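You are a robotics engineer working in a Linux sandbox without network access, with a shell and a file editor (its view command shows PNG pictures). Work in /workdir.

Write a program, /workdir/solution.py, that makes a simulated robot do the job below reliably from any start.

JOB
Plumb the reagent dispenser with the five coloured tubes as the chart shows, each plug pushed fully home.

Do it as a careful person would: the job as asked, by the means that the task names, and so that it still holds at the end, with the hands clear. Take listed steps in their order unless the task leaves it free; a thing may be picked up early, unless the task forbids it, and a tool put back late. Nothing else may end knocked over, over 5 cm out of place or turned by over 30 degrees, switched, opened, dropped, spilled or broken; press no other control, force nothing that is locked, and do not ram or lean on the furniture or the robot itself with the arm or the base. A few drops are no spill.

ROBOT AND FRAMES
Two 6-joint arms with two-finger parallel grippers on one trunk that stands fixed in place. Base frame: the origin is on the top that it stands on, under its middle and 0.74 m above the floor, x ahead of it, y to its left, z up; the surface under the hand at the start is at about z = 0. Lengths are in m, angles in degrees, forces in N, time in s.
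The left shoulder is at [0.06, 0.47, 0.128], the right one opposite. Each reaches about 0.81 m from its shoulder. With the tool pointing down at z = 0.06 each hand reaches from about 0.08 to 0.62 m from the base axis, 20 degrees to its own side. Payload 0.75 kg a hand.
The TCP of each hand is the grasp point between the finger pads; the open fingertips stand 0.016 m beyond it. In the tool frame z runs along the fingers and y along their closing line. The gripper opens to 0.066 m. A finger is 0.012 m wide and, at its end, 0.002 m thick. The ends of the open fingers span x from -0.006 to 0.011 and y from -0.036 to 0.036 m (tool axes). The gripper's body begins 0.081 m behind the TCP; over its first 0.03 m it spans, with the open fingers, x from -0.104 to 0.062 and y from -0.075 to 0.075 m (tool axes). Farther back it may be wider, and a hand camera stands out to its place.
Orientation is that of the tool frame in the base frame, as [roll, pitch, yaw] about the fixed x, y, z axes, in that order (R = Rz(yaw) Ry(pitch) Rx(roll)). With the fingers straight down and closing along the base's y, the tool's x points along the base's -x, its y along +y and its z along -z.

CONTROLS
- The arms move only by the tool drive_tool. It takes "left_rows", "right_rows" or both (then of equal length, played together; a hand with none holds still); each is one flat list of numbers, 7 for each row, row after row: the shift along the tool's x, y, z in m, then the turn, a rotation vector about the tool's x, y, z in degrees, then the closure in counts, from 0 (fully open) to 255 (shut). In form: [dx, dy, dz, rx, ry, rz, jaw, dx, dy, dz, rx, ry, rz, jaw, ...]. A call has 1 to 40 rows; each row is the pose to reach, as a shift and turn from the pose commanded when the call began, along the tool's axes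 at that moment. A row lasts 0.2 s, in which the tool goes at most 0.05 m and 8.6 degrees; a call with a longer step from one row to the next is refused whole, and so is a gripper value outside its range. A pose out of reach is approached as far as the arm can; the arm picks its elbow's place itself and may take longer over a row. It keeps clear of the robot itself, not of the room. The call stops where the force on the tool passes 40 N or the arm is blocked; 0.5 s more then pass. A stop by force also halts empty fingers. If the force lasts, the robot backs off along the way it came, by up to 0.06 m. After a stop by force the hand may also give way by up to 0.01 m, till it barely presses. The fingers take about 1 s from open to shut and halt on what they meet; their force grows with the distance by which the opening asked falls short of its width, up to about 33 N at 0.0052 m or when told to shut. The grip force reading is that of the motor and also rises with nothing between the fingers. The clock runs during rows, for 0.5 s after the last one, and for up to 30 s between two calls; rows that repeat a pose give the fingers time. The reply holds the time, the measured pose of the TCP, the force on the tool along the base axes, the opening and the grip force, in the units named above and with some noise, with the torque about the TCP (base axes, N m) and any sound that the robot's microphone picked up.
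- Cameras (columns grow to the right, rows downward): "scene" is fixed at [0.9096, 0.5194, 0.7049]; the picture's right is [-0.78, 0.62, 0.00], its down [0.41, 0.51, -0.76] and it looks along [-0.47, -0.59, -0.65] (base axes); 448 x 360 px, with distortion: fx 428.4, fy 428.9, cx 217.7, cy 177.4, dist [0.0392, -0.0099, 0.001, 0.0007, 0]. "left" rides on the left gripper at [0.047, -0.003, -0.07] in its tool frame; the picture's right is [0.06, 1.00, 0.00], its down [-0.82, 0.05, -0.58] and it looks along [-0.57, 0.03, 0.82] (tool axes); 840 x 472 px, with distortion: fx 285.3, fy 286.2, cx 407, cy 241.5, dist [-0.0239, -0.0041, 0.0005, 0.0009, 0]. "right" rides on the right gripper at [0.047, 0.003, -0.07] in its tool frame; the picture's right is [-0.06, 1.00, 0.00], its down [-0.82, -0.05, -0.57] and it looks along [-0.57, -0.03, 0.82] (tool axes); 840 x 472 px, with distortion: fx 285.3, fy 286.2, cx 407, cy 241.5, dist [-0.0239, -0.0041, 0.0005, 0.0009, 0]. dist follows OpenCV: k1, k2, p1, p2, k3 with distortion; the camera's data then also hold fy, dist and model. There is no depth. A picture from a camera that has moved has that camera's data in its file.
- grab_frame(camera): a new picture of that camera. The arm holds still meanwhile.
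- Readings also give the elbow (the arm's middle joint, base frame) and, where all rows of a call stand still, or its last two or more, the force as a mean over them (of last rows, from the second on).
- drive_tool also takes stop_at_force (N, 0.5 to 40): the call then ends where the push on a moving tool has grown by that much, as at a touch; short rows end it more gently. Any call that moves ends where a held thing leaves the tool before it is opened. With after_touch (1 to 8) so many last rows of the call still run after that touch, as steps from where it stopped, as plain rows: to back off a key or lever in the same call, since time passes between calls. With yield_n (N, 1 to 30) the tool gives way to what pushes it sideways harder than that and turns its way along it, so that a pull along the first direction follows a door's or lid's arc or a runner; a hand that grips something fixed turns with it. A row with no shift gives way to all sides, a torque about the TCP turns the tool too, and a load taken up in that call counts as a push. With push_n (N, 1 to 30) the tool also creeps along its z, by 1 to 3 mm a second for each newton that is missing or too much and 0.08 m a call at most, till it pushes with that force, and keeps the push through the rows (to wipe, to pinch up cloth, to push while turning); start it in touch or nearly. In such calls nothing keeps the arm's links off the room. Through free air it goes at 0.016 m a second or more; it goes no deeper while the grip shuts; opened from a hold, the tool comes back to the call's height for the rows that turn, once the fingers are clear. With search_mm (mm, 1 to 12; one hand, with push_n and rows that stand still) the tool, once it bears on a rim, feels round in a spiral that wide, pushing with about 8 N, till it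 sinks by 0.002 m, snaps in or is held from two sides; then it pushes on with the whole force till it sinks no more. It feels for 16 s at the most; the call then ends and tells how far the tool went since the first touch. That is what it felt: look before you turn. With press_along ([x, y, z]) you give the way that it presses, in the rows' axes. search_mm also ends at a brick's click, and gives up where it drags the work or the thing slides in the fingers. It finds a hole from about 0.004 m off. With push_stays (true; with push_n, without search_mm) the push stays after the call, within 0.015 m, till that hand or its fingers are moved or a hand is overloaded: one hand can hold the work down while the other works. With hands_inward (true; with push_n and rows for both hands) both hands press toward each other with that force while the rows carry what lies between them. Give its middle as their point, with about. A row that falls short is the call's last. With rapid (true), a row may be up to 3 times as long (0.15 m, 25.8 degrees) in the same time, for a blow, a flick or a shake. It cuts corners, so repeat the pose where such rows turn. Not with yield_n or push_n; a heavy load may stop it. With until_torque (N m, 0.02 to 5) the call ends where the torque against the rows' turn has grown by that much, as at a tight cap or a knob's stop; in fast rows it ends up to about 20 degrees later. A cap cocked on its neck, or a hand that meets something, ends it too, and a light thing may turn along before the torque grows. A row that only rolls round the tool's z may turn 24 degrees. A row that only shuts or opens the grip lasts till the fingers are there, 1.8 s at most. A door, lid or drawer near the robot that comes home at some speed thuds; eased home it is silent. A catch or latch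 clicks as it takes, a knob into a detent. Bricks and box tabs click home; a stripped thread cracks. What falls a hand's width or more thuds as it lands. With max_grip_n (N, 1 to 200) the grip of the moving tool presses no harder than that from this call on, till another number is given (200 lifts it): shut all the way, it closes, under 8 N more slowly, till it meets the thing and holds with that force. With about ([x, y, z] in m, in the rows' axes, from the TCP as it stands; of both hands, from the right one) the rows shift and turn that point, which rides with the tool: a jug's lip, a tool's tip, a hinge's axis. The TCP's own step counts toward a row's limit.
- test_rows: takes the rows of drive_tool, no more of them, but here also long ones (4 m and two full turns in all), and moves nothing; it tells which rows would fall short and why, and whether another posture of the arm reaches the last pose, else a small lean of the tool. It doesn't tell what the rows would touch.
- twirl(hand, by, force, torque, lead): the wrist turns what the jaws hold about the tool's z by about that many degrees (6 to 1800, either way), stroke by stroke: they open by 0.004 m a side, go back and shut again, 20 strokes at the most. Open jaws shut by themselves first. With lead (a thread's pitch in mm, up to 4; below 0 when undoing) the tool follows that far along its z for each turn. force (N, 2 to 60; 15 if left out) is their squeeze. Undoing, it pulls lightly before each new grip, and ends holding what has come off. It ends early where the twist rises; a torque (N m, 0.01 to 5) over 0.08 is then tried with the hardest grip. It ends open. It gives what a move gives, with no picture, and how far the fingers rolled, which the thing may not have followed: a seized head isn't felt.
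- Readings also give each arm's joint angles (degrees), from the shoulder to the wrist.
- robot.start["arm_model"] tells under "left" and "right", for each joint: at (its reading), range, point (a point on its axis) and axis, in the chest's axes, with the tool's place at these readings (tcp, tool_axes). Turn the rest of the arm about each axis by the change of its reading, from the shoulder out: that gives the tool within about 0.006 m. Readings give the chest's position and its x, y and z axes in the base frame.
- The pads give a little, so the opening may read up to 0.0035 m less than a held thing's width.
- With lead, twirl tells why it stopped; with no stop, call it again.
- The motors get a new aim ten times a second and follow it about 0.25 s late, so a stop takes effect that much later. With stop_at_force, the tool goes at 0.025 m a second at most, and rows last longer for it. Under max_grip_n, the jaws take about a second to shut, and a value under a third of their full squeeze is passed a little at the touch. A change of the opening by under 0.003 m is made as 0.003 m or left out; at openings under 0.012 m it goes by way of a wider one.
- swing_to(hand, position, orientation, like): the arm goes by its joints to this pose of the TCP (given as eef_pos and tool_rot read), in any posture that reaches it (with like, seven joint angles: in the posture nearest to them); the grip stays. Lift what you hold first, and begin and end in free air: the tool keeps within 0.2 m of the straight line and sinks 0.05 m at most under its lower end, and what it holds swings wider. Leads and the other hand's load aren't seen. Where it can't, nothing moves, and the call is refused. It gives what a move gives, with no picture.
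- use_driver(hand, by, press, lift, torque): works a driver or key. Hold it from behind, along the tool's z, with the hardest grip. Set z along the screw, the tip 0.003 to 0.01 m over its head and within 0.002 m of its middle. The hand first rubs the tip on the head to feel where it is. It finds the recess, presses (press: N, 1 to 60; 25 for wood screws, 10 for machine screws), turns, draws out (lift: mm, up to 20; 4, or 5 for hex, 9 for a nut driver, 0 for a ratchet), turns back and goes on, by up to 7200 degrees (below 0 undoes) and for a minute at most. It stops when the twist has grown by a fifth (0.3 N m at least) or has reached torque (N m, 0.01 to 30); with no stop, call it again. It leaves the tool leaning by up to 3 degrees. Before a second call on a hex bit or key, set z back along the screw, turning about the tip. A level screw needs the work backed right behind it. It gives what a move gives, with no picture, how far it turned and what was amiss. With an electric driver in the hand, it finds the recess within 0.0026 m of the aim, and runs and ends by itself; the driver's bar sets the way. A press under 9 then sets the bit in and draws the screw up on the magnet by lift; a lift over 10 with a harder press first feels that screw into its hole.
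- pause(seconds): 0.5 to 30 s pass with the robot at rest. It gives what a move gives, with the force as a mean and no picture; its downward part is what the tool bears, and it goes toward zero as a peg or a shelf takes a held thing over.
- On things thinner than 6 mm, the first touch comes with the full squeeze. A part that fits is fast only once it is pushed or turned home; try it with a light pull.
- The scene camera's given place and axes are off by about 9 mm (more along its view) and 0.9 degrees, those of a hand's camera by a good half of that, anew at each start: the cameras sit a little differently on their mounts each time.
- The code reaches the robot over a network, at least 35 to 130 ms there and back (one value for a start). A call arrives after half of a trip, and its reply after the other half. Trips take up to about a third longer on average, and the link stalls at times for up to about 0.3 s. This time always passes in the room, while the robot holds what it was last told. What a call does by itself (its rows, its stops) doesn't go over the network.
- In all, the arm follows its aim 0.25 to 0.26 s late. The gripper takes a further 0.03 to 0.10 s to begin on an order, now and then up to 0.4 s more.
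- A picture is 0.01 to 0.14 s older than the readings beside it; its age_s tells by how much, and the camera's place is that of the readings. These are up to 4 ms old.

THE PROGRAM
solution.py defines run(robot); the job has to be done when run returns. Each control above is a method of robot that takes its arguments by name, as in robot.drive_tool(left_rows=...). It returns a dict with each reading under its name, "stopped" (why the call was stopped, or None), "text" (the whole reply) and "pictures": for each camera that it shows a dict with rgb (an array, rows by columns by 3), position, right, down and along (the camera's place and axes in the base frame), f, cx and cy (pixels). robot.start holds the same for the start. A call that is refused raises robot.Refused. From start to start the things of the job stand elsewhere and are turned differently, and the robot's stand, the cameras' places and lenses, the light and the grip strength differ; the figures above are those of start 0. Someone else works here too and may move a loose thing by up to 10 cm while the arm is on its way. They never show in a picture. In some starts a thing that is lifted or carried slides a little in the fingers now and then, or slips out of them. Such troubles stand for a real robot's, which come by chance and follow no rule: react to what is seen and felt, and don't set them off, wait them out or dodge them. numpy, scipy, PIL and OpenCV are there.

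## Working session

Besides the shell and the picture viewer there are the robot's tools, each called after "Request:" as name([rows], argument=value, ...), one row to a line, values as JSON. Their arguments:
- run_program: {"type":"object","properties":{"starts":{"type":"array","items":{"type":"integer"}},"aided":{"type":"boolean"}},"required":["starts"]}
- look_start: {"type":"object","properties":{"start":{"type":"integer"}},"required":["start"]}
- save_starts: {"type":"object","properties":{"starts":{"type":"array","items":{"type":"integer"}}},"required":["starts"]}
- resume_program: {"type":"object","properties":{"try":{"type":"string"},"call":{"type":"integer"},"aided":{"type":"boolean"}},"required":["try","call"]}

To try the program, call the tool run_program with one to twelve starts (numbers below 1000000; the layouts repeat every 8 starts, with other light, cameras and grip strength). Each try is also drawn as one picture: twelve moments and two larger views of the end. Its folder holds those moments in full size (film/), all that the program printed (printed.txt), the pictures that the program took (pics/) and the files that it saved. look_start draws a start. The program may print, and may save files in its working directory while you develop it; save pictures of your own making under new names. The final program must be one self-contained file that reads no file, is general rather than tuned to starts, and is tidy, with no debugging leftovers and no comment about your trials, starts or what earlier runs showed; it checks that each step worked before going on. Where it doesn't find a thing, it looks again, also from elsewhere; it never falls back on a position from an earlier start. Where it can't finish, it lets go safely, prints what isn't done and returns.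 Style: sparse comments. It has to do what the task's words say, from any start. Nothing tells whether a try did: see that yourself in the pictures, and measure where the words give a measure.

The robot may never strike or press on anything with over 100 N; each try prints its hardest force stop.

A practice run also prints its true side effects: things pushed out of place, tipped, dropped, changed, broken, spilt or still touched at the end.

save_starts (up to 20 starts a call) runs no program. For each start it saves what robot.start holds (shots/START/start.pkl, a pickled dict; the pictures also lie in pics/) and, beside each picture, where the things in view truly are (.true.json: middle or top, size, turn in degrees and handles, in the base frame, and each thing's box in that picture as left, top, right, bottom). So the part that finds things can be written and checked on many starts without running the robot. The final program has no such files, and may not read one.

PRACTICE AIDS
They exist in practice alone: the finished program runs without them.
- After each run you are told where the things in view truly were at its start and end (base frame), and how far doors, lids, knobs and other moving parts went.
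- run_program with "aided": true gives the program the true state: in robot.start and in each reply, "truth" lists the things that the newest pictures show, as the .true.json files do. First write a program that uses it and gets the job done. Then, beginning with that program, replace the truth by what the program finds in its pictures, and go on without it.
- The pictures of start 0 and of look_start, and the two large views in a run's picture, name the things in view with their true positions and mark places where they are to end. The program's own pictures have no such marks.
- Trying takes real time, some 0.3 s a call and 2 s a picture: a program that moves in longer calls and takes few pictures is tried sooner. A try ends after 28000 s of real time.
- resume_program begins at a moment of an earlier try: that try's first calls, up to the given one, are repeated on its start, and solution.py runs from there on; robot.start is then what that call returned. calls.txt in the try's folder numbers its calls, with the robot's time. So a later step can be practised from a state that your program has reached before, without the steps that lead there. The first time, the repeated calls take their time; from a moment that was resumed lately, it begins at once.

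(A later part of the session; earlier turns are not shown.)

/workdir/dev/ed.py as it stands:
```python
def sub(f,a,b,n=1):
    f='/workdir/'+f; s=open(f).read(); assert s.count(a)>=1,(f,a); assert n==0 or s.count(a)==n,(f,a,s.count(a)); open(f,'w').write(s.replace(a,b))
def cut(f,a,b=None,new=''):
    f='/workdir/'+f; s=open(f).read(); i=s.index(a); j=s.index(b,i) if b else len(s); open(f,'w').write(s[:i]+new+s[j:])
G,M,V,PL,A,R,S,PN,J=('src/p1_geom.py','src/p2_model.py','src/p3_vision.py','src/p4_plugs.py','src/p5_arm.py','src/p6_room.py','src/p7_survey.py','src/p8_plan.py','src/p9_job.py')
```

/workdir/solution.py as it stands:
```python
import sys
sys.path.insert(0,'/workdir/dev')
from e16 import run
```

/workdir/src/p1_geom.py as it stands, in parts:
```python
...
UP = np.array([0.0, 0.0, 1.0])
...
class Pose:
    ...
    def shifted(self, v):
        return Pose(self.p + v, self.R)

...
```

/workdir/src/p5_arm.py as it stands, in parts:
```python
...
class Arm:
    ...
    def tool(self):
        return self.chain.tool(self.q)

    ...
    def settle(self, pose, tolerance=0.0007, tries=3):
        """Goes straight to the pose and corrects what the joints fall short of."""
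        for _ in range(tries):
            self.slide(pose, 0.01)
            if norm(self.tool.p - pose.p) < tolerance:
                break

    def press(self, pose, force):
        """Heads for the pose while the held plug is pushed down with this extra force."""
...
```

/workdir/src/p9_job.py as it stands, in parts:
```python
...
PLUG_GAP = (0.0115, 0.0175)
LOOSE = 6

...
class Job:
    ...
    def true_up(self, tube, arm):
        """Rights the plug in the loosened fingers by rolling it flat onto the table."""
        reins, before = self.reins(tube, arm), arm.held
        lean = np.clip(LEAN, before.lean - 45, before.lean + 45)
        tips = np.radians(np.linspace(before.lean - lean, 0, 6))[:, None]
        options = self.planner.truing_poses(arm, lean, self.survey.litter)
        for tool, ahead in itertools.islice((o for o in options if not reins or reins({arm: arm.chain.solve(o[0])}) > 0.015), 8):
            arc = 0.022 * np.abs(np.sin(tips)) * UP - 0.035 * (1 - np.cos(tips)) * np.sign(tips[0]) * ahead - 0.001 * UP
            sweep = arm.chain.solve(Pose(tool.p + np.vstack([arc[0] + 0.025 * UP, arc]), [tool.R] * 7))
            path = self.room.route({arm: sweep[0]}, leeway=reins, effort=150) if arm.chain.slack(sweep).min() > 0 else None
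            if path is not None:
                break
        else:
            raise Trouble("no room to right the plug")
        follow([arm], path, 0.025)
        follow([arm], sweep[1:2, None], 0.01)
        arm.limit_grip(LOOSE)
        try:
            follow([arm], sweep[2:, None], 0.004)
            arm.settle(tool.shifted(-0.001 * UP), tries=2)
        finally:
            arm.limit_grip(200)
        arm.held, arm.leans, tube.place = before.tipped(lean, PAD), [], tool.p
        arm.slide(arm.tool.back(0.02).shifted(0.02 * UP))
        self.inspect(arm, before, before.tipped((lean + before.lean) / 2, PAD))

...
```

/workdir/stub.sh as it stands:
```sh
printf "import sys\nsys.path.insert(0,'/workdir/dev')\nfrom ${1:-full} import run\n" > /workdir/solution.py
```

```bash
cd /workdir; cat src/p4_plugs.py; cat dev/h7.py dev/h8.py
```

```text
# ---------------------------------------------------------------- plugs in pictures

def hexagon(z):
    return BODY_RADIUS * level(30 + 60 * np.arange(6)) + z * UP


def plug_edges(eye, colour, near=False):
    """The outline of a plug for an eye at this place in the plug's frame; from near, its facets and its nose too."""
    ring = hexagon(0)
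    following = np.roll(ring, -1, 0)
    facing = unit(ring + following) @ eye > BODY_RADIUS * np.cos(np.pi / 6)
    outline, creases = [], []
    for k in range(6):
        line = (ring[k] + np.linspace(-0.85, 0.85, 12)[:, None] * BODY_HALF * UP, np.tile(UP, (12, 1)))
        if facing[k] or facing[k - 1]:
            (outline if facing[k] != facing[k - 1] else creases).append(line)
        for end in (-1, 1):
            line = (ring[k] + np.linspace(0.12, 0.88, 8)[:, None] * (following[k] - ring[k]) + end * BODY_HALF * UP,
                    np.tile(unit(following[k] - ring[k]), (8, 1)))
            if facing[k] != (end * eye[2] > BODY_HALF):
                outline.append(line)
            elif facing[k] and end * eye[2] > BODY_HALF + 0.06 * norm(eye):
                creases.append(line)
    hull = Post((0, 0), BODY_RADIUS + 0.0005, (-BODY_HALF - 0.001, BODY_HALF + 0.001))
    tail = Post((0, 0), SLEEVE.radius + 0.0008, (SLEEVE.z[0] - 0.004, SLEEVE.z[1]))
    tube = Post((0, 0), TUBE_RADIUS + 0.001, (SLEEVE.z[0] - 0.01, SLEEVE.z[0] - 0.0005))
    layer = f"{colour} tint" if near else colour

    def against(edges, *parts):
        return edges.only(~hidden_by(parts, eye, eye + 3 * (edges.points - eye)))

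    body = against(Edges(*map(np.vstack, zip(*outline or [(np.zeros((0, 3)),) * 2])), np.zeros(3), layer, 1), tail)
    groups = [body.only(~NOSE.hides(eye, body.points)), against(Edges(*post_outline(SLEEVE, eye, 20), layer, 1, 0.5), hull, tube)]
    if near:
        groups.append(against(Edges(*post_outline(NOSE, eye, 20), WHITE, 0, 0.5), hull))
        groups += [Edges(*line, np.zeros(3), SHADE, 0, 0.7) for line in creases]
    return groups


def plug_frame(centre, axis, top=UP):
    """A plug with this axis and with a flat toward `top`; arrays allowed."""
    axis = unit(axis)
    y = unit(np.cross(axis, top) + [0, 1e-9, 0])
    return Pose(centre, np.stack([np.cross(y, axis), y, axis], -1))


class Plug:
    """`clutter` tells how much of other tubes lies where fingers would close on the plug."""

    def __init__(self, colour, frame, clutter=0.0):
        self.colour, self.frame, self.clutter = colour, frame, clutter

    @property
    def axis(self):
        return self.frame.R[:, 2]

    @property
    def lean(self):
        """For a held plug, the angle from the fingers to its nose, toward the camera."""
        return np.degrees(np.arctan2(self.axis[0], self.axis[2]))

    def tipped(self, lean, pivot):
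        return Plug(self.colour, Pose(pivot, ry(lean - self.lean)) @ self.frame.shifted(-pivot))

    @property
    def lying(self):
        return self.frame.p[2] < 0.0105 and abs(self.axis[2]) < 0.15


PATCH = np.stack(np.meshgrid(*[np.arange(-24, 25) * 0.001] * 2), -1)


def plug_templates(axes):
    """Weights on PATCH that favour a plug's colour inside its silhouette; the axes are given in the patch's frame."""
    along = unit(axes[:, :2] + 1e-6)[:, None, None]
    flat, deep = norm(axes[:, :2])[:, None, None], axes[:, 2, None, None]
    u, v = np.sum(PATCH * along, -1), np.abs(PATCH[..., 0] * along[..., 1] - PATCH[..., 1] * along[..., 0])

    def part(z, radius, grown=0.0):
        bulge = np.abs(deep) * np.sqrt(np.maximum(radius ** 2 - v * v, 0)) + grown
        return (v < radius + grown) & (u > z[0] * flat - bulge) & (u < z[1] * flat + bulge)

    body, near = (part((-BODY_HALF, BODY_HALF), 0.0075, grown) for grown in (0, 0.004))
    sleeve, nose = part(SLEEVE.z, SLEEVE.radius) & ~body, part(NOSE.z, NOSE.radius) & (~body | (deep < 0))
    weights = np.select([nose, body, sleeve, near & ~part((-0.03, 0), 0.0045)], [-2.0, 1.0, 2.0, -1.0], 0)
    return (weights / np.abs(weights).sum((1, 2), keepdims=True)).reshape(len(axes), -1).astype(np.float32)


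def plug_scores(view, colour, centres, axes, screens=DISPENSER[1:6]):
    """How well a plug matches at each of these nearby centres with each axis, from -1 to 1."""
    ray = unit(centres[0] - view.pose.p)
    right = unit(np.cross(view.pose.R[:, 1], ray))
    basis = np.array([right, np.cross(ray, right), ray])
    points = centres[:, None] + PATCH.reshape(-1, 2) @ basis[:2]
    uv = view.project(points)
    shown = view.shows(uv) & ~hidden_by(screens, view.pose.p, points[0] - 0.02 * ray)
    return (shown * (2 * sample(view.layer(colour), uv).clip(0, 1) - 1)).astype(np.float32) @ plug_templates(axes @ basis.T).T


def blobs(view, colour):
    """Rays through the thick patches of the colour, each with the distance at which it would be a plug."""
    thick = cv2.distanceTransform(((view.layer(colour) > 0.5) & ~view.mask).astype(np.uint8), cv2.DIST_L2, 5)
    thick = cv2.GaussianBlur(thick, (0, 0), 1.5)
    rows, columns = np.nonzero((thick >= cv2.dilate(thick, np.ones((7, 7)))) & (thick > 2.5))
    uv, radii, keep = np.c_[columns, rows].astype(float), thick[rows, columns], []
    for k in np.argsort(-radii)[:200]:
        if all(norm(uv[k] - uv[j]) > 1.3 * radii[j] for j in keep):
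            keep.append(k)
    if not keep:
        return []
    rays = view.rays(uv[keep])
    return list(zip(rays, BODY_FLAT * view.focal[0] / radii[keep] / (rays @ view.pose.R[:, 2]) ** 1.5))


def plug_places(views, colour, possible, decoys):
    """Where plugs may be: where a blob's ray meets the table, or the ray of a blob in another view."""
    def fits(distance, expected):
        return 0.55 < distance / expected < 1.6

    rays = [(view.pose.p, ray, far) for view in views for ray, far in blobs(view, colour)
            if far < 0.9 and all(norm(np.cross(ray, spot - view.pose.p)) > radius for spot, radius in decoys)]
    places = [eye + ray * (BODY_FLAT - eye[2]) / ray[2] for eye, ray, far in rays if ray[2] < -0.15 and fits((BODY_FLAT - eye[2]) / ray[2], far)]
    for (a, u, u_far), (b, v, v_far) in itertools.combinations(rays, 2):
        if norm(a - b) > 0.02 and u @ v < 0.99:
            s, t = np.linalg.lstsq(np.c_[u, -v], b - a, rcond=None)[0]
            middle = (a + s * u + b + t * v) / 2
            if fits(s, u_far) and fits(t, v_far) and norm(a + s * u - middle) < 0.004 and middle[2] > 0.012:
                places.append(middle)
    kept = []
    for place in places:
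        if possible(place) and all(norm(place - k) > 0.005 for k in kept):
            kept.append(place)
    return kept


def match_plug(views, colour, place):
    """The best plug near the place, with its score in each view."""
    lying = place[2] < 0.012
    g = grid(yaw=np.arange(0, 360, 10 if lying else 15), dip=(0,) if lying else (-25, 0, 20, 40, 58, 72, 84))
    axes = (rz(g["yaw"]) @ ry(g["dip"]))[..., 0]
    g = grid(x=(0, -2, 2, -4, 4), y=(0, -2, 2, -4, 4), z=(0,) if lying else (0, -3, 3))
    centres = place + 0.001 * np.c_[g["x"], g["y"], g["z"]]
    scores = np.array([plug_scores(view, colour, centres, axes) for view in views])
    i, j = np.unravel_index(np.argmax(scores.sum(0)), scores.shape[1:])
    return plug_frame(centres[i], axes[j]), scores[:, i, j]


def refine_plug(views, colour, frame, metres, degrees, reaches=(5, 4, 3, 2, 2), near=False):
    """Fits a plug's outline; the leeway is given along and about the plug's own axes."""
    axes = np.kron(np.eye(2), frame.R)
    return fit_frame(views, lambda eye: plug_edges(eye, colour, near), frame, frame.p, axes @ spread(metres, degrees) @ axes.T, reaches)


def refine_any_roll(views, colour, frame, metres, degrees):
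    """The better of two close fits: with the hexagon as it is, and turned by half a facet."""
    rough = refine_plug(views, colour, frame, metres, degrees, (8, 6, 4)).frame
    return max((refine_plug(views, colour, rough @ Pose(R=rz(roll)), metres, degrees, (4, 4, 3, 2, 2), True) for roll in (0, 30)),
               key=lambda fit: fit.match)


def fit_held(view, plug):
    """A close fit of the plug in the fingers, for a view that stands in the tool's frame."""
    along = plug.frame.p + 0.001 * np.array([0, -2, 2, -4, 4, -6, 6, -9, 9])[:, None] * plug.axis
    start = Pose(along[np.argmax(plug_scores(view, plug.colour, along, plug.axis[None], ()))], plug.frame.R)
    rough = refine_plug([view], plug.colour, start, 0.003, 2, (8, 6, 4)).frame
    fits = [refine_plug([view], plug.colour, Pose(rough.p, ry(tip) @ rough.R @ rz(roll)), 0.003, 10, (4, 3, 2, 2, 1.5), True)
            for tip in (0, -12, 12) for roll in (0, 30)]
    return max(fits, key=lambda fit: fit.match - 0.004 * angle(fit.frame.R[:, 2], plug.axis))


def clutter(view, colour, frame):
    g = grid(y=np.arange(-18, 19, 1.5), z=np.arange(-12, 13, 2))
    points = frame.out(0.001 * np.c_[np.full(len(g["y"]), -4), g["y"], g["z"]])
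    own = Post((0, 0), BODY_RADIUS + 0.002, (-0.02, 0.02), frame).hides(view.pose.p, points)
    uv = view.project(points)
    return sum(np.mean((sample(view.layer(name), uv) > 0.5) & ~(own & (name == colour))) for name in COLOURS)


def find_plugs(views, colour, possible, screens, decoys):
    """The plugs of the colour at places that pass the test `possible` and aren't behind the screens, the clearest first.

    `decoys` are the middles and radii of other things of that colour.
    """
    found = []
    for place in plug_places(views, colour, possible, decoys):
        seeing = [view for view in views if view.shows(view.project(place), 6) and not hidden_by(screens, view.pose.p, place[None])[0]]
        if seeing:
            frame, scores = match_plug(seeing, colour, place)
            if scores.max() > 0.5 and np.sum(scores > 0.35) >= (1 if place[2] < 0.012 else 2):
                found.append((scores.sum(), Plug(colour, frame), [view for view, score in zip(seeing, scores) if score > 0.35]))
    plugs = []
    for _, plug, seeing in sorted(found, key=lambda item: -item[0] - 0.1 * item[1].lying):
        eye = seeing[0].pose.p
        if all(norm(np.cross(unit(p.frame.p - eye), plug.frame.p - eye)) > 0.011 for p in plugs):
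            leeway = ((0.001, 0.002, 0.002), (8, 3, 3)) if plug.lying else (0.003, (12, 12, 20))
            frame = refine_plug(seeing, colour, plug.frame, *leeway).frame
            plugs.append(Plug(colour, frame, min(clutter(view, colour, frame) for view in seeing)))
    return plugs


def follow_plug(plug, view):
    """The plug as one more picture shows it, or None if it has gone."""
    g = grid(x=np.arange(-12, 13, 2), y=np.arange(-12, 13, 2))
    shifts = 0.001 * np.c_[g["x"], g["y"]] @ (np.eye(3)[:2] if plug.lying else view.pose.R.T[:2])
    centres = plug.frame.p + shifts[np.argsort(norm(shifts))]
    axes = (rz(np.array([0, -10, 10, -20, 20]) * plug.lying) @ plug.frame.R)[..., 2]
    scores = plug_scores(view, plug.colour, centres, axes)
    i, j = np.unravel_index(np.argmax(scores), scores.shape)
    if scores[i, j] < 0.35:
        return None
    if plug.lying:
        start = plug_frame(centres[i] * [1, 1, 0] + BODY_FLAT * UP, axes[j] * [1, 1, 0])
        return Plug(plug.colour, refine_plug([view], plug.colour, start, (0.0005, 0.003, 0.003), (8, 1, 3), (8, 6, 4, 3, 2)).frame)
    return Plug(plug.colour, refine_any_roll([view], plug.colour, Pose(centres[i], plug.frame.R), 0.005, (4, 4, 20)).frame)


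def hanging_tube(views, plug, length=0.17, step=0.007):
    """The course of the tube from which the plug hangs."""
    gaps = [cv2.distanceTransform((view.layer(plug.colour) < 0.35).astype(np.uint8), cv2.DIST_L2, 5) for view in views]
    kicks = 0.22 * np.array(list(itertools.product((-1, 0, 1), repeat=3)))
    lines, costs = plug.frame.out([(SLEEVE.z[0] + step) * UP, SLEEVE.z[0] * UP])[None], np.zeros(1)
    for _ in range(int(length / step)):
        ahead = unit(lines[:, -1:] - lines[:, -2:-1])
        ways = unit(ahead + kicks)
        tips = lines[:, -1:] + step * ways
        costs = costs[:, None] + 4 * norm(ways - ahead) ** 2 - ways[..., 2]
        for view, gap in zip(views, gaps):
            uv = view.project(tips)
            costs += np.where(view.shows(uv), sample(gap, uv).clip(0, 6), 1.0)
        order = np.argsort(costs, axis=None)
        _, first = np.unique(np.round(tips.reshape(-1, 3)[order] / 0.001), axis=0, return_index=True)
        line, kick = np.unravel_index(order[np.sort(first)[:500]], costs.shape)
        lines, costs = np.concatenate([lines[line], tips[line, kick, None]], 1), costs[line, kick]
    return Cord(lines[0])


def seat_frame(port, degrees):
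    """The frame of a plug that is home in the port, with its x toward this heading."""
    x = level(degrees)
    return plug_frame(mouth(port) + BODY_HALF * UP + 0 * x, 0 * x - UP, x)


def standing_height(view, port, colour):
    """How far the plug in the port is from being home, or None if the picture shows none there."""
    seat = seat_frame(port, heading(view.pose.p - mouth(port)))
    centres = seat.p + 0.001 * np.arange(10)[:, None] * UP
    scores = plug_scores(view, colour, centres, -UP[None])
    fit = refine_any_roll([view], colour, Pose(centres[np.argmax(scores)], seat.R), (0.0003, 0.0003, 0.003), (1, 1, 20))
    return fit.frame.p[2] - seat.p[2] if scores.max() > 0.3 and fit.share > 0.3 else None


def crossings(view, screens):
    """For each two colours, how many pixels show the first between two stretches of the second, down on the table."""
    g = grid(heading=np.arange(0, 180, 12), metres=(0.006, 0.009, 0.013))
    steps, counts = level(g["heading"]) * g["metres"][:, None], collections.Counter()
    for upper in COLOURS:
        uv = np.argwhere((view.layer(upper) > 0.6) & ~view.mask)[:, ::-1]
        if len(uv):
            places = view.on_level(uv, 0.006)
            places = places[(BENCH.distance(places) < 0) & (norm(places - view.pose.p) < 0.45)]
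            places = places[~hidden_by(screens, view.pose.p, places)]
            ahead, behind = (view.project(places[:, None] + sign * steps) for sign in (-1, 1))
            for lower in COLOURS:
                between = (sample(view.layer(lower), ahead) > 0.6) & (sample(view.layer(lower), behind) > 0.6)
                counts[upper, lower] += (upper != lower) * int(between.any(1).sum())
    return counts
from spy import *
ims=[]
for d in sorted(glob.glob('/workdir/runs/03[0-3]*')):
    if not os.path.exists(d+'/log.txt'): continue
    col=None; res=[]
    L={e['n']:e for e in pickle.load(open(d+'/looks.pkl','rb'))}; F=frame_of(int(d.split('start')[1]))
    for m in re.finditer(r'home ([a-zA-Z]+(?: [A-Z0-9]+(?= \d))?) (\d+) (\S+) true \[([-\d.]*)\]',open(d+'/log.txt').read()):
        port,n=m[1],int(m[2]); e=L[n]; s=seat_frame(port,0).p
        T=[t for t in e['truth'] if 'plug' in t['name'] and norm(np.array(t['centre'])-F-s)<.012]
        if not T: continue
        pl={p:t['name'].split()[0] for p in PORTS for t in e['truth'] if 'plug' in t['name'] and norm(np.array(t['centre'])-F-seat_frame(p,0).p)<.012}
        v=oldview(d,n); f=sight_port(v,port,pl,[]); w=v.at(f.frame); h=standing_height(w,port,pl[port]); true=(T[0]['centre'][2]-mouth(port)[2]-.01)*1e3
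        res.append((port[0]+port[-1],round(true),None if h is None else round(float(h)*1e3,1)))
        if h is None or abs(h*1e3-true)>1.7:
            im=canvas(w,4)
            for g in dispenser_edges(w.pose.p,pl): dots(im,w,g.points,(0,255,0),4)
            P=seat_frame(port,heading(w.pose.p-s)).shifted((h or 0)*UP)
            for g in plug_edges(P.into(w.pose.p),pl[port],True): dots(im,w,P.out(g.points),(255,0,255),4)
            u=(w.project(mouth(port)+.008*UP)*4).astype(int).clip(0,[3300,1800]); ims.append(label(cv2.copyMakeBorder(im,300,300,300,300,0)[u[1]+60:u[1]+540,u[0]+130:u[0]+470][::-1,::-1].copy(),f'{d[-2:]}/{n} {res[-1][1:]}'))
    print(d[-11:],' '.join(f'{a}:{b}/{c}' for a,b,c in res))
mont.mont(ims[:12],'/workdir/tmp/m.png',6,.8)
from spy import *
cases=[]
for d in sorted(glob.glob('/workdir/runs/0[23]*')):
    if not os.path.exists(d+'/log.txt') or not os.path.exists(d+'/looks.pkl'): continue
    L={e['n']:e for e in pickle.load(open(d+'/looks.pkl','rb'))}; F=frame_of(int(d.split('start')[1])); txt=open(d+'/log.txt').read()
    for m in re.finditer(r'home nozzle (\d+) ',txt):
        n=int(m[1]); e=L[n]; s=seat_frame('nozzle',0).p
        T=[t for t in e['truth'] if 'plug' in t['name'] and norm(np.array(t['centre'])-F-s)<.012]
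        if not T: continue
        pl={p:t['name'].split()[0] for p in PORTS for t in e['truth'] if 'plug' in t['name'] and norm(np.array(t['centre'])-F-seat_frame(p,0).p)<.012}
        cases.append((oldview(d,n),pl,(T[0]['centre'][2]-.116)*1e3))
src=open('/workdir/src/p3_vision.py').read()
def test(tag):
    out=[]
    for v,pl,true in cases:
        f=sight_port(v,'nozzle',pl,[]); h=standing_height(v.at(f.frame),'nozzle',pl['nozzle']); out.append(99 if h is None else h*1e3-true)
    print(tag,np.round(out,1))
test('old')
```

```bash
cd /workdir; cat src/p7_survey.py; cat src/p6_room.py
```

```text
# ---------------------------------------------------------------- getting to know the bench

HOME, CLEARLY_HOME = 0.002, 0.0014


class Survey:
    """Finds the dispenser, the chart and the tubes, and calibrates the arms on the way."""

    def __init__(self, link, room):
        self.link, self.room, self.views, self.swatches = link, room, [], None

    @staticmethod
    def parked(arm):
        return arm.nominal.solve(Pose((0.36, 0.44 if arm.side == "left" else -0.44, 0.26), ry(170)))

    def park(self, arm):
        if np.abs(self.parked(arm) - arm.q).max() > 5:
            path = self.room.route({arm: self.parked(arm)})
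            if path is None:
                self.room.go({arm: self.parked(arm)}, most_drag=1.0)
            else:
                follow([arm], path)

    def view(self, arm, postures):
        """A picture from the first of the postures that the arm can get to, or None."""
        for q in postures[:4]:
            path = self.room.route({arm: q})
            if path is not None:
                follow([arm], path)
                arm.grip(FULL_GAP)
                return arm.look()
        return None

    @staticmethod
    def new_postures(arm, postures, eyes=None):
        """The postures, first those that are far from these eyes, or else from the arm's earlier sightings."""
        if eyes is None:
            novelty = cdist(postures, [q for q, _, _ in arm.sightings]).min(1) / 60
        else:
            novelty = cdist((arm.chain.tool(postures) @ arm.mount).p, eyes + [9 * UP]).min(1) / 0.15
        return postures[np.argsort(-np.minimum(novelty, 1), kind="stable")]

    def first_sight(self, arm):
        """Looks for the dispenser, first where the arm believes it to be."""
        side = 0.08 if arm.side == "left" else -0.12
        elsewhere = [self.room.base.out((x, y + side, 0.06)) for y in (0, -side) for x in (0.25, 0.4, 0.12)]
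        for target in [np.array([0, side, 0.06]), np.array([0.02, 0, 0.06])] + elsewhere:
            postures = self.room.viewpoints(arm, target, (0.27, 0.34), (60, 90), count=3000)
            view = self.view(arm, postures[np.abs(arm.chain.tool(postures).R[:, 1, 1]) > 0.85])
            if view is None:
                continue
            base = arm.chain.shoulder @ arm.nominal.shoulder.inverse()
            frame, score = find_dispenser(view.at(base.inverse() @ view.pose))
            if score > 12:
                arm.stand_in(frame)
                view.pose = arm.tool @ arm.mount
                if arm.sight(view):
                    return
                arm.stand_in(base.inverse())
        raise Trouble("the dispenser was not found")

    def calibrate(self, arm):
        self.first_sight(arm)
        side = 1 if arm.side == "left" else -1
        for x, y in itertools.islice(itertools.cycle(((0, 0), (0.03, 0.15), (0.08, 0.04), (0.08, 0.14))), 10):
            target = np.array([x, side * y - 0.03, 0.12 if side * y < -0.06 and x < 0.05 else 0.065])
            view = self.view(arm, self.new_postures(arm, self.room.viewpoints(arm, target, (0.24, 0.32), (60, 90))))
            if view is not None and arm.sight(view):
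                self.views.append(view)
            if len(arm.sightings) >= 5:
                return
        raise Trouble("the dispenser could not be seen well enough")

    def study_chart(self, arm, scene):
        """Finds the chart and returns what it says."""
        views = list(self.views)
        frame, score = find_chart(views + [scene], Pose((-0.25, 0.05, 0)), 0.25)
        for attempt in range(8):
            target = frame.out(on_chart([self.room.random.uniform(-0.1, 0.1) if attempt else -0.03], [0.17]))[0]
            if score < 12 and attempt % 2:
                target = np.array([-0.25, self.room.random.uniform(-0.15, 0.2), 0.15])
            if attempt in (3, 6):
                self.park(arm)
                arm = self.room.other(arm)
            far = 0.12 - target[0]
            postures = self.room.viewpoints(arm, target, (far, far + 0.15), (10, 60), (130, 230), 6000)
            view = self.view(arm, self.new_postures(arm, postures, [view.pose.p for view in views[len(self.views):]]))
            if view is None:
                continue
            views.append(view)
            frame, score = find_chart(views, Pose((-0.25, 0.05, 0)), 0.25)
            wanted = read_chart(views, frame)
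            if wanted:
                self.room.chart = [part.placed(frame) for part in CHART]
                self.swatches = frame.out(on_chart([KEY_ACROSS] * len(KEY_UP), KEY_UP))
                return wanted
        raise Trouble("the chart could not be read")

    def begin(self):
        """Returns the two ports of each colour."""
        left, right = self.room.arms
        frame, _ = find_dispenser(View(self.link.robot.start["pictures"]["scene"]))
        for arm in self.room.arms:
            arm.stand_in(frame)
        for arm in self.room.arms:
            self.park(arm)
        scene = self.link.picture("scene")
        frame, _ = find_dispenser(scene)
        for arm in self.room.arms:
            arm.stand_in(frame)
        self.calibrate(left)
        self.park(left)
        right.stand_in(self.room.base.inverse())
        self.calibrate(right)
        return self.study_chart(right, scene.at(self.room.base @ scene.pose))

    def find_tubes(self):
        """Returns the plugs of each colour, and the pairs of colours of which the first had better be taken before the second."""
        g = grid(x=np.arange(0.08, 0.23, 0.03), y=np.arange(-0.42, 0.37, 0.03))
        views = self.views + list(self.cover(lambda: np.c_[g["x"], g["y"], 0 * g["x"]], self.views, (55, 90), 0.07))
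        plugs, self.views = {colour: self.plugs_in(views, colour) for colour in COLOURS}, []
        votes = collections.Counter(pair for view in views for pair, count in crossings(view, self.room.screens()).items() if count >= 5)
        outermost = {colour: max([0] + [plug.frame.p[0] for plug in found]) for colour, found in plugs.items()}
        return plugs, [(a, b) for a, b in votes if votes[a, b] > 1 and (votes[b, a] < 2 or outermost[a] > outermost[b])]

    def plugs_in(self, views, colour):
        decoys = [(seat_frame(port, 0).p, 0.012) for port, fitted in self.room.plugged.items() if fitted == colour]
        decoys.append((self.swatches[COLOURS.index(colour)], 0.025))
        return find_plugs(views, colour, self.room.on_bench, self.room.screens(), decoys)[:2]

    def look_at(self, target, earlier):
        """A picture of the target by the nearer arm, from elsewhere than the earlier views; None if there's no way."""
        for arm in sorted(self.room.arms, key=lambda a: norm(a.chain.shoulder.p - target)):
            self.park(self.room.other(arm))
            postures = self.room.viewpoints(arm, target, (0.22, 0.32), (50, 90), count=2500)
            view = self.view(arm, self.new_postures(arm, postures, [view.pose.p for view in earlier]))
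            if view is not None:
                return view
        return None

    def search(self, colour, guess):
        """Looks over the bench, first around the guess; yields the loose plugs of the colour as the pictures come."""
        spots = [np.array([x, y, 0.01]) for x in (0.14, -0.06) for y in (-0.33, -0.11, 0.11, 0.33)]
        views = []
        for target in [guess, guess] + sorted(spots, key=lambda spot: norm(spot - guess)):
            view = self.look_at(target, views)
            if view is not None:
                views = self.views = views[-2:] + [view]
                if len(views) > 1:
                    yield self.plugs_in(views, colour)

    def litter(self, places):
        """The share of the table around each place that was covered with tubes at the last search."""
        g = grid(x=np.arange(-30, 31, 2), y=np.arange(-30, 31, 2), z=(3,))
        points = places[:, None] * [1, 1, 0] + 0.001 * np.c_[g["x"], g["y"], g["z"]]
        shares = [np.zeros(len(places))]
        for view in self.views:
            uv = view.project(points)
            shares.append(np.mean(view.shows(uv) & np.any([sample(view.layer(colour), uv) > 0.5 for colour in COLOURS], 0), 1))
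        return np.max(shares, 0)

    def best_view(self, targets, distances, steepness, gain, least):
        """A picture of one of the targets for which `gain` is greatest; None if that stays under `least`."""
        options = []
        for arm, target in itertools.product(self.room.arms, targets):
            postures = self.room.viewpoints(arm, target, distances, steepness, count=4000)
            other = self.room.other(arm)
            effort = np.abs(other.q - self.parked(other)).max() / 1000
            options += [(gain(arm.outlook(q)) / (1 + effort + np.abs(q - arm.q).max() / 1000), arm, q) for q in postures[::len(postures) // 40 + 1]]
        for _, arm, q in sorted((option for option in options if option[0] > least), key=lambda option: -option[0])[:4]:
            self.park(self.room.other(arm))
            view = self.view(arm, [q])
            if view is not None:
                return view
        return None

    def cover(self, spots, earlier, steepness, least):
        """Yields pictures that, with the earlier ones, show from several sides the places that `spots` gives."""
        views, screens = list(earlier), self.room.screens()
        for _ in range(8):
            points = spots()
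            points = points[self.room.random.permutation(len(points))[:300]]
            if len(points) < 30:
                return
            sights = [(in_sight(view, points, screens), unit(points - view.pose.p)) for view in views]
            need = 0.55 ** sum((seen for seen, _ in sights), np.zeros(len(points)))

            def gain(view):
                rays = unit(points - view.pose.p)
                fresh = np.min([need] + [need * np.where(seen, norm(np.cross(rays, old)) / 0.6, 1) for seen, old in sights], 0)
                return np.mean(fresh * in_sight(view, points, [RACK]))

            view = self.best_view([np.average(points, 0, need), *points[np.argsort(-need)[:2]]], (0.24, 0.36), steepness, gain, least)
            if view is None:
                return
            views.append(view)
            yield view

    def trace(self):
        """Looks at the fitted tubes, to learn where they run."""
        thicket = self.room.thicket
        for view in self.cover(lambda: np.vstack([np.zeros((0, 3)), *thicket.cells.values()]), [], (20, 90), 0.14):
            thicket.carve(view, self.room.screens())

    def gauge(self):
        """How high each plug stands in its port, seen from close by and low down; None for those that can't be seen so."""
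        readings, eyes, screens = {port: [] for port in self.room.plugged}, collections.defaultdict(list), self.room.screens()

        def worth(view, port):
            middle = seat_frame(port, 0).p
            toward = view.pose.p - middle
            front = middle + 0.012 * unit(toward * [1, 1, 0]) + np.array([[-0.008], [0.008]]) * UP
            new = all(angle(toward, eye - middle) > 20 for eye in eyes[port])
            plain = self.room.thicket.distance(np.linspace(middle + 0.035 * unit(toward), view.pose.p, 15)).min() > 0.003
            return new * in_sight(view, front, screens, 0.2).all() * (angle(toward, UP) > 58) * (1.3 - 2 * norm(toward) - 0.6 * (not plain))

        tries = collections.Counter()
        while pending := [port for port, heights in readings.items() if tries[port] < 4 and len(heights) < 3 and not 0 < len(heights) == sum(h < CLEARLY_HOME for h in heights)]:
            tries[pending[0]] += 1
            view = self.best_view([seat_frame(pending[0], 0).p], (0.12, 0.19), (0, 30),
                                  lambda outlook: worth(outlook, pending[0]) and sum(worth(outlook, port) for port in pending), 0.1)
            for port in [port for port in pending if view is not None and worth(view, port)]:
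                eyes[port].append(view.pose.p)
                height = standing_height(view.at(sight_port(view, port, self.room.plugged, []).frame), port, self.room.plugged[port])
                readings[port].append(np.inf if height is None else height)
        return {port: np.median(heights) if heights else None for port, heights in readings.items()}


# ---------------------------------------------------------------- keeping clear

TABLE = Box((-2, 2), (-2, 2), (-1, 0))
HULL = Box((-0.045, 0.045), (-0.36, 0.284), (0, 0.16))
BEHIND = [Box((-0.06, 0), (-0.25, 0.36), (0, 0.305), CHART_FACE.shifted([-0.07, 0, 0]))]
CELL, CELL_COUNTS, FIRST_CELL = 0.006, (71, 141, 61), np.array([-0.21, -0.45, 0])
CELLS = FIRST_CELL + CELL * np.indices(CELL_COUNTS).reshape(3, -1).T
DETOURS = ((0, 0), (0, 0.05), (0.06, 0.03), (0, 0.1), (0.06, 0.1), (0, 0.16), (0, 0.22))


def in_sight(view, points, screens, reach=0.45):
    seen = view.shows(view.project(points), 4) & (norm(points - view.pose.p) < reach)
    seen[seen] = ~hidden_by(screens, view.pose.p, points[seen])
    return seen


class Thicket:
    """The cells in which the fitted tubes may be: all that they can reach, less those that pictures show to be empty."""

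    def __init__(self):
        self.cells, self.field = {}, None

    def span(self, colour, ends, length):
        cells = CELLS[norm(CELLS - ends[0]) + norm(CELLS - ends[1]) < length]
        self.cells[colour], self.field = cells[distance_to(DISPENSER, cells) > 0.003], None

    def drop(self, colour):
        if self.cells.pop(colour, None) is not None:
            self.field = None

    def carve(self, view, screens):
        for colour, cells in self.cells.items():
            gaps = cv2.distanceTransform((view.layer(colour) < 0.35).astype(np.uint8), cv2.DIST_L2, 5)
            bare = sample(gaps, view.project(cells)) > 2.5 + 0.7 * CELL * view.focal[0] / np.maximum(view.depth(cells), 0.02)
            self.cells[colour], self.field = cells[~(bare & in_sight(view, cells, screens))], None

    def distance(self, points):
        if self.field is None:
            empty = np.ones(CELL_COUNTS, bool)
            for cells in self.cells.values():
                empty[tuple(np.round((cells - FIRST_CELL) / CELL).astype(int).T)] = False
            self.field = np.float32(empty if empty.all() else CELL * ndimage.distance_transform_edt(empty))
        index = (np.nan_to_num(points).reshape(-1, 3) - FIRST_CELL) / CELL
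        return ndimage.map_coordinates(self.field, index.T, order=1, cval=1.0).reshape(np.shape(points)[:-1])


class Room:
    """What the arms have to keep clear of, in the dispenser's frame."""

    def __init__(self, arms):
        self.arms, self.chart, self.plugged, self.hanging = arms, BEHIND, {}, []
        self.thicket, self.random = Thicket(), np.random.default_rng(0)

    def other(self, arm):
        return self.arms[arm is self.arms[0]]

    @property
    def base(self):
        """The robot's base frame."""
        arm = max(self.arms, key=lambda a: len(a.sightings))
        return arm.chain.shoulder @ arm.nominal.shoulder.inverse()

    def solids(self, plugged=None):
        stems = [part for port in (self.plugged if plugged is None else plugged) for part in stem(port)]
        return [Group(HULL, DISPENSER + stems), TABLE, MAST.placed(self.base)] + self.chart + self.hanging

    def screens(self):
        return DISPENSER + [part for port in self.plugged for part in stem(port)] + self.chart + [MAST.placed(self.base)]

    def on_bench(self, place):
        return (BENCH.distance(place) < 0) & (distance_to(DISPENSER[1:6], place) > 0.003) & (distance_to(CAPS + self.chart, place) > (0.006 if place[2] < 0.012 else 0.012))

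    def spheres(self, arm, q, gap=None, tips=True):
        gap = arm.gap if gap is None else gap
        centres, radii = arm.chain.spheres(q, gap)
        if not tips:
            return centres, radii
        ends = [[0.0025, s * (gap / 2 + 0.003), 0.011] for s in (-1, 1)]
        if arm.held:
            ends += list(arm.held.frame.out([0.016 * UP, 0 * UP]))
        tool = arm.chain.tool(q)
        ends = tool.p[..., None, :] + np.array(ends) @ np.swapaxes(tool.R, -1, -2)
        return np.concatenate([centres, ends], -2), np.r_[radii, [0.007] * ends.shape[-2]]

    def free(self, arm, q, solids=None, **hand):
        """The least distance from the arm in these postures to the solids."""
        centres, radii = self.spheres(arm, q, **hand)
        return (distance_to(self.solids() if solids is None else solids, centres) - radii).min(-1)

    def brush(self, arm, q, margin=0.008, **hand):
        """How deep each of the arm's spheres reaches into the fitted tubes; these give way, but may catch on it."""
        centres, radii = self.spheres(arm, q, **hand)
        return np.maximum(radii + margin - self.thicket.distance(centres), 0)

    def apart(self, arm, q, theirs=None, **hand):
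        """The least distance between the arm in these postures and the other one, less a margin."""
        other = self.other(arm)
        (a, ra), (b, rb) = self.spheres(arm, q, **hand), self.spheres(other, other.q if theirs is None else theirs)
        squares = np.sum(a * a, -1)[..., None] + np.sum(b * b, -1)[..., None, :] - 2 * a @ np.swapaxes(b, -1, -2)
        return (np.sqrt(np.maximum(squares, 0)) - ra[:, None] - rb).min((-1, -2)) - 0.01

    def clearance(self, arm, q, **hand):
        return np.minimum(self.free(arm, q, **hand), self.apart(arm, q, **hand))

    def route(self, goals, margin=0.02, leeway=None, effort=400, most_drag=0.0012):
        """A clear path (rows x arms x joints) to the goals (arm: posture), or None; `leeway` must stay positive on it too."""
        arms = list(goals)
        ends = np.array([[arm.q for arm in arms], list(goals.values())])
        solids = self.solids()

        def distances(path):
            between = self.apart(arms[0], path[:, 0], path[:, 1] if len(arms) > 1 else None)
            return np.stack([self.free(arm, path[:, k], solids) for k, arm in enumerate(arms)] + [between], 1)

        def beside(end, back, up):
            return np.array([arm.chain.solve(arm.chain.tool(q).back(back).shifted(up * UP)) for arm, q in zip(arms, ends[end])])

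        def faults(corners):
            """How far the path falls short of being clear, and how far it drags the arms through the tubes."""
            if np.isnan(corners).any():
                return np.inf, np.inf
            path = dense(corners, 3.0)
            places = [arm.chain.tool(path[:, k]).p for k, arm in enumerate(arms)]
            gone = np.stack([norm(p[:, None] - p[[0, -1]]) for p in places], -1)
            gone = np.concatenate([gone, gone.max(-1, keepdims=True)], -1)
            spare = [distances(path) - np.minimum(margin, (at_ends - 0.003 + 0.2 * gone).min(1))]
            spare += [0.002 * (arm.chain.slack(path[:, k]) - min(arm.chain.slack(ends[:, k]).min(), 0) + 1) for k, arm in enumerate(arms)]
            spare += [leeway(dict(zip(arms, np.swapaxes(path, 0, 1))))] if leeway else []
            depths = np.hstack([self.brush(arm, path[:, k], 0.012) for k, arm in enumerate(arms)])
            steps = np.hstack([norm(np.gradient(self.spheres(arm, path[:, k])[0], axis=0)) for k, arm in enumerate(arms)])
            drag, inside = np.sum(depths * steps), np.maximum(depths - 0.012, 0)
            spare += [10 * (most_drag + 0.05 * inside[[0, -1]].sum() - np.sum(inside * steps))]
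            return sum(np.maximum(-part, 0).sum() for part in spare), drag and drag + 1e-6 * np.abs(np.diff(path, axis=0)).sum()

        at_ends, best, corners = distances(ends), (np.inf, np.inf), None
        for a, b in sorted(itertools.product(DETOURS, repeat=2), key=np.sum):
            trial = np.array([ends[0], beside(0, a[0], a[1] / 3), *np.linspace(beside(0, *a), beside(1, *b), 6), beside(1, b[0], b[1] / 3), ends[1]])
            trial = trial[np.r_[True, ~(np.abs(np.diff(trial, axis=0)).max((1, 2)) < 1e-6)]] if np.ptp(ends, axis=0).max() > 0.01 else trial
            if (found := faults(trial)) < best:
                best, corners = found, trial
            if best == (0, 0):
                break
        for step in range(effort * (corners is not None)):
            if best == (0, 0) or (best[0] == 0 and step > 150):
                break
            bump = np.exp(-((np.arange(len(corners)) - self.random.uniform(1, len(corners) - 2)) / self.random.uniform(0.6, 3)) ** 2)
            bump[[0, -1]] = 0
            push = self.random.normal(size=ends[0].shape) * [1, 1, 1, 2, 2, 2] * self.random.uniform(1, 12)
            trial = corners + bump[:, None, None] * push * (self.random.random(push.shape) < 0.4)
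            if (found := faults(trial)) < best:
                best, corners = found, trial
        return corners if best[0] == 0 else None

    def go(self, goals, pace=0.035, **options):
        path = self.route(goals, **options)
        if path is None:
            raise Trouble("no clear way for the arm")
        follow(list(goals), path, pace)

    def viewpoints(self, arm, target, distances, steepness=(55, 90), headings=(0, 360), count=1500, near=None, rolls=180):
        """Clear postures whose camera sees the target ahead of the fingers, the nearest to `near` or the present one first."""
        draw = self.random.uniform
        sight = (rz(draw(*headings, count)) @ ry(draw(*steepness, count)))[..., 0]
        x = unit(np.cross(np.cross(sight, level(heading(-sight) + draw(-rolls, rolls, count))), sight))
        R = np.stack([x, np.cross(sight, x), sight], -1) @ ry(12)
        eyes = target - sight * draw(*distances, count)[:, None]
        q = arm.chain.solve(Pose(eyes - apply(R, arm.mount.p), R))
        q = q[(arm.chain.slack(q) > 5) & ~hidden_by(DISPENSER, target + 0.004 * UP, eyes)][:600]
        q = q[(self.clearance(arm, q) > 0.03) & ~self.brush(arm, q, 0.015).any(-1)] if len(q) else q
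        return q[np.argsort(norm((q - (arm.q if near is None else near)) * [2, 2, 2, 1, 1, 0.7]))]
```

```bash
cd /workdir/dev; free -m; nproc; python - <<'E'
from ed import *
sub(J,"LOOSE = 6","LOOSE = 4")
sub(J,"""            arm.settle(tool.shifted(-0.001 * UP), tries=2)
        finally:""","""            arm.settle(tool, tries=2)
            arm.press(tool.shifted(-0.001 * UP), 7)
        finally:""")
E
cd ..; sh stub.sh; cat > tmp/mon.sh <<'E'
while true; do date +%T; free -m | sed -n 2p; ps -eo rss,pcpu,args --sort=-rss | head -14 | cut -c1-80 | awk '{printf "%d/%s ",$1/1000,$2}'; echo; sleep 60; done
E
(timeout 3000 sh tmp/mon.sh > tmp/mon.txt 2>&1 &)
```

```text
               total        used        free      shared  buff/cache   available
Mem:            3984         347        3625          13         241        3637
Swap:              0           0           0
2
```

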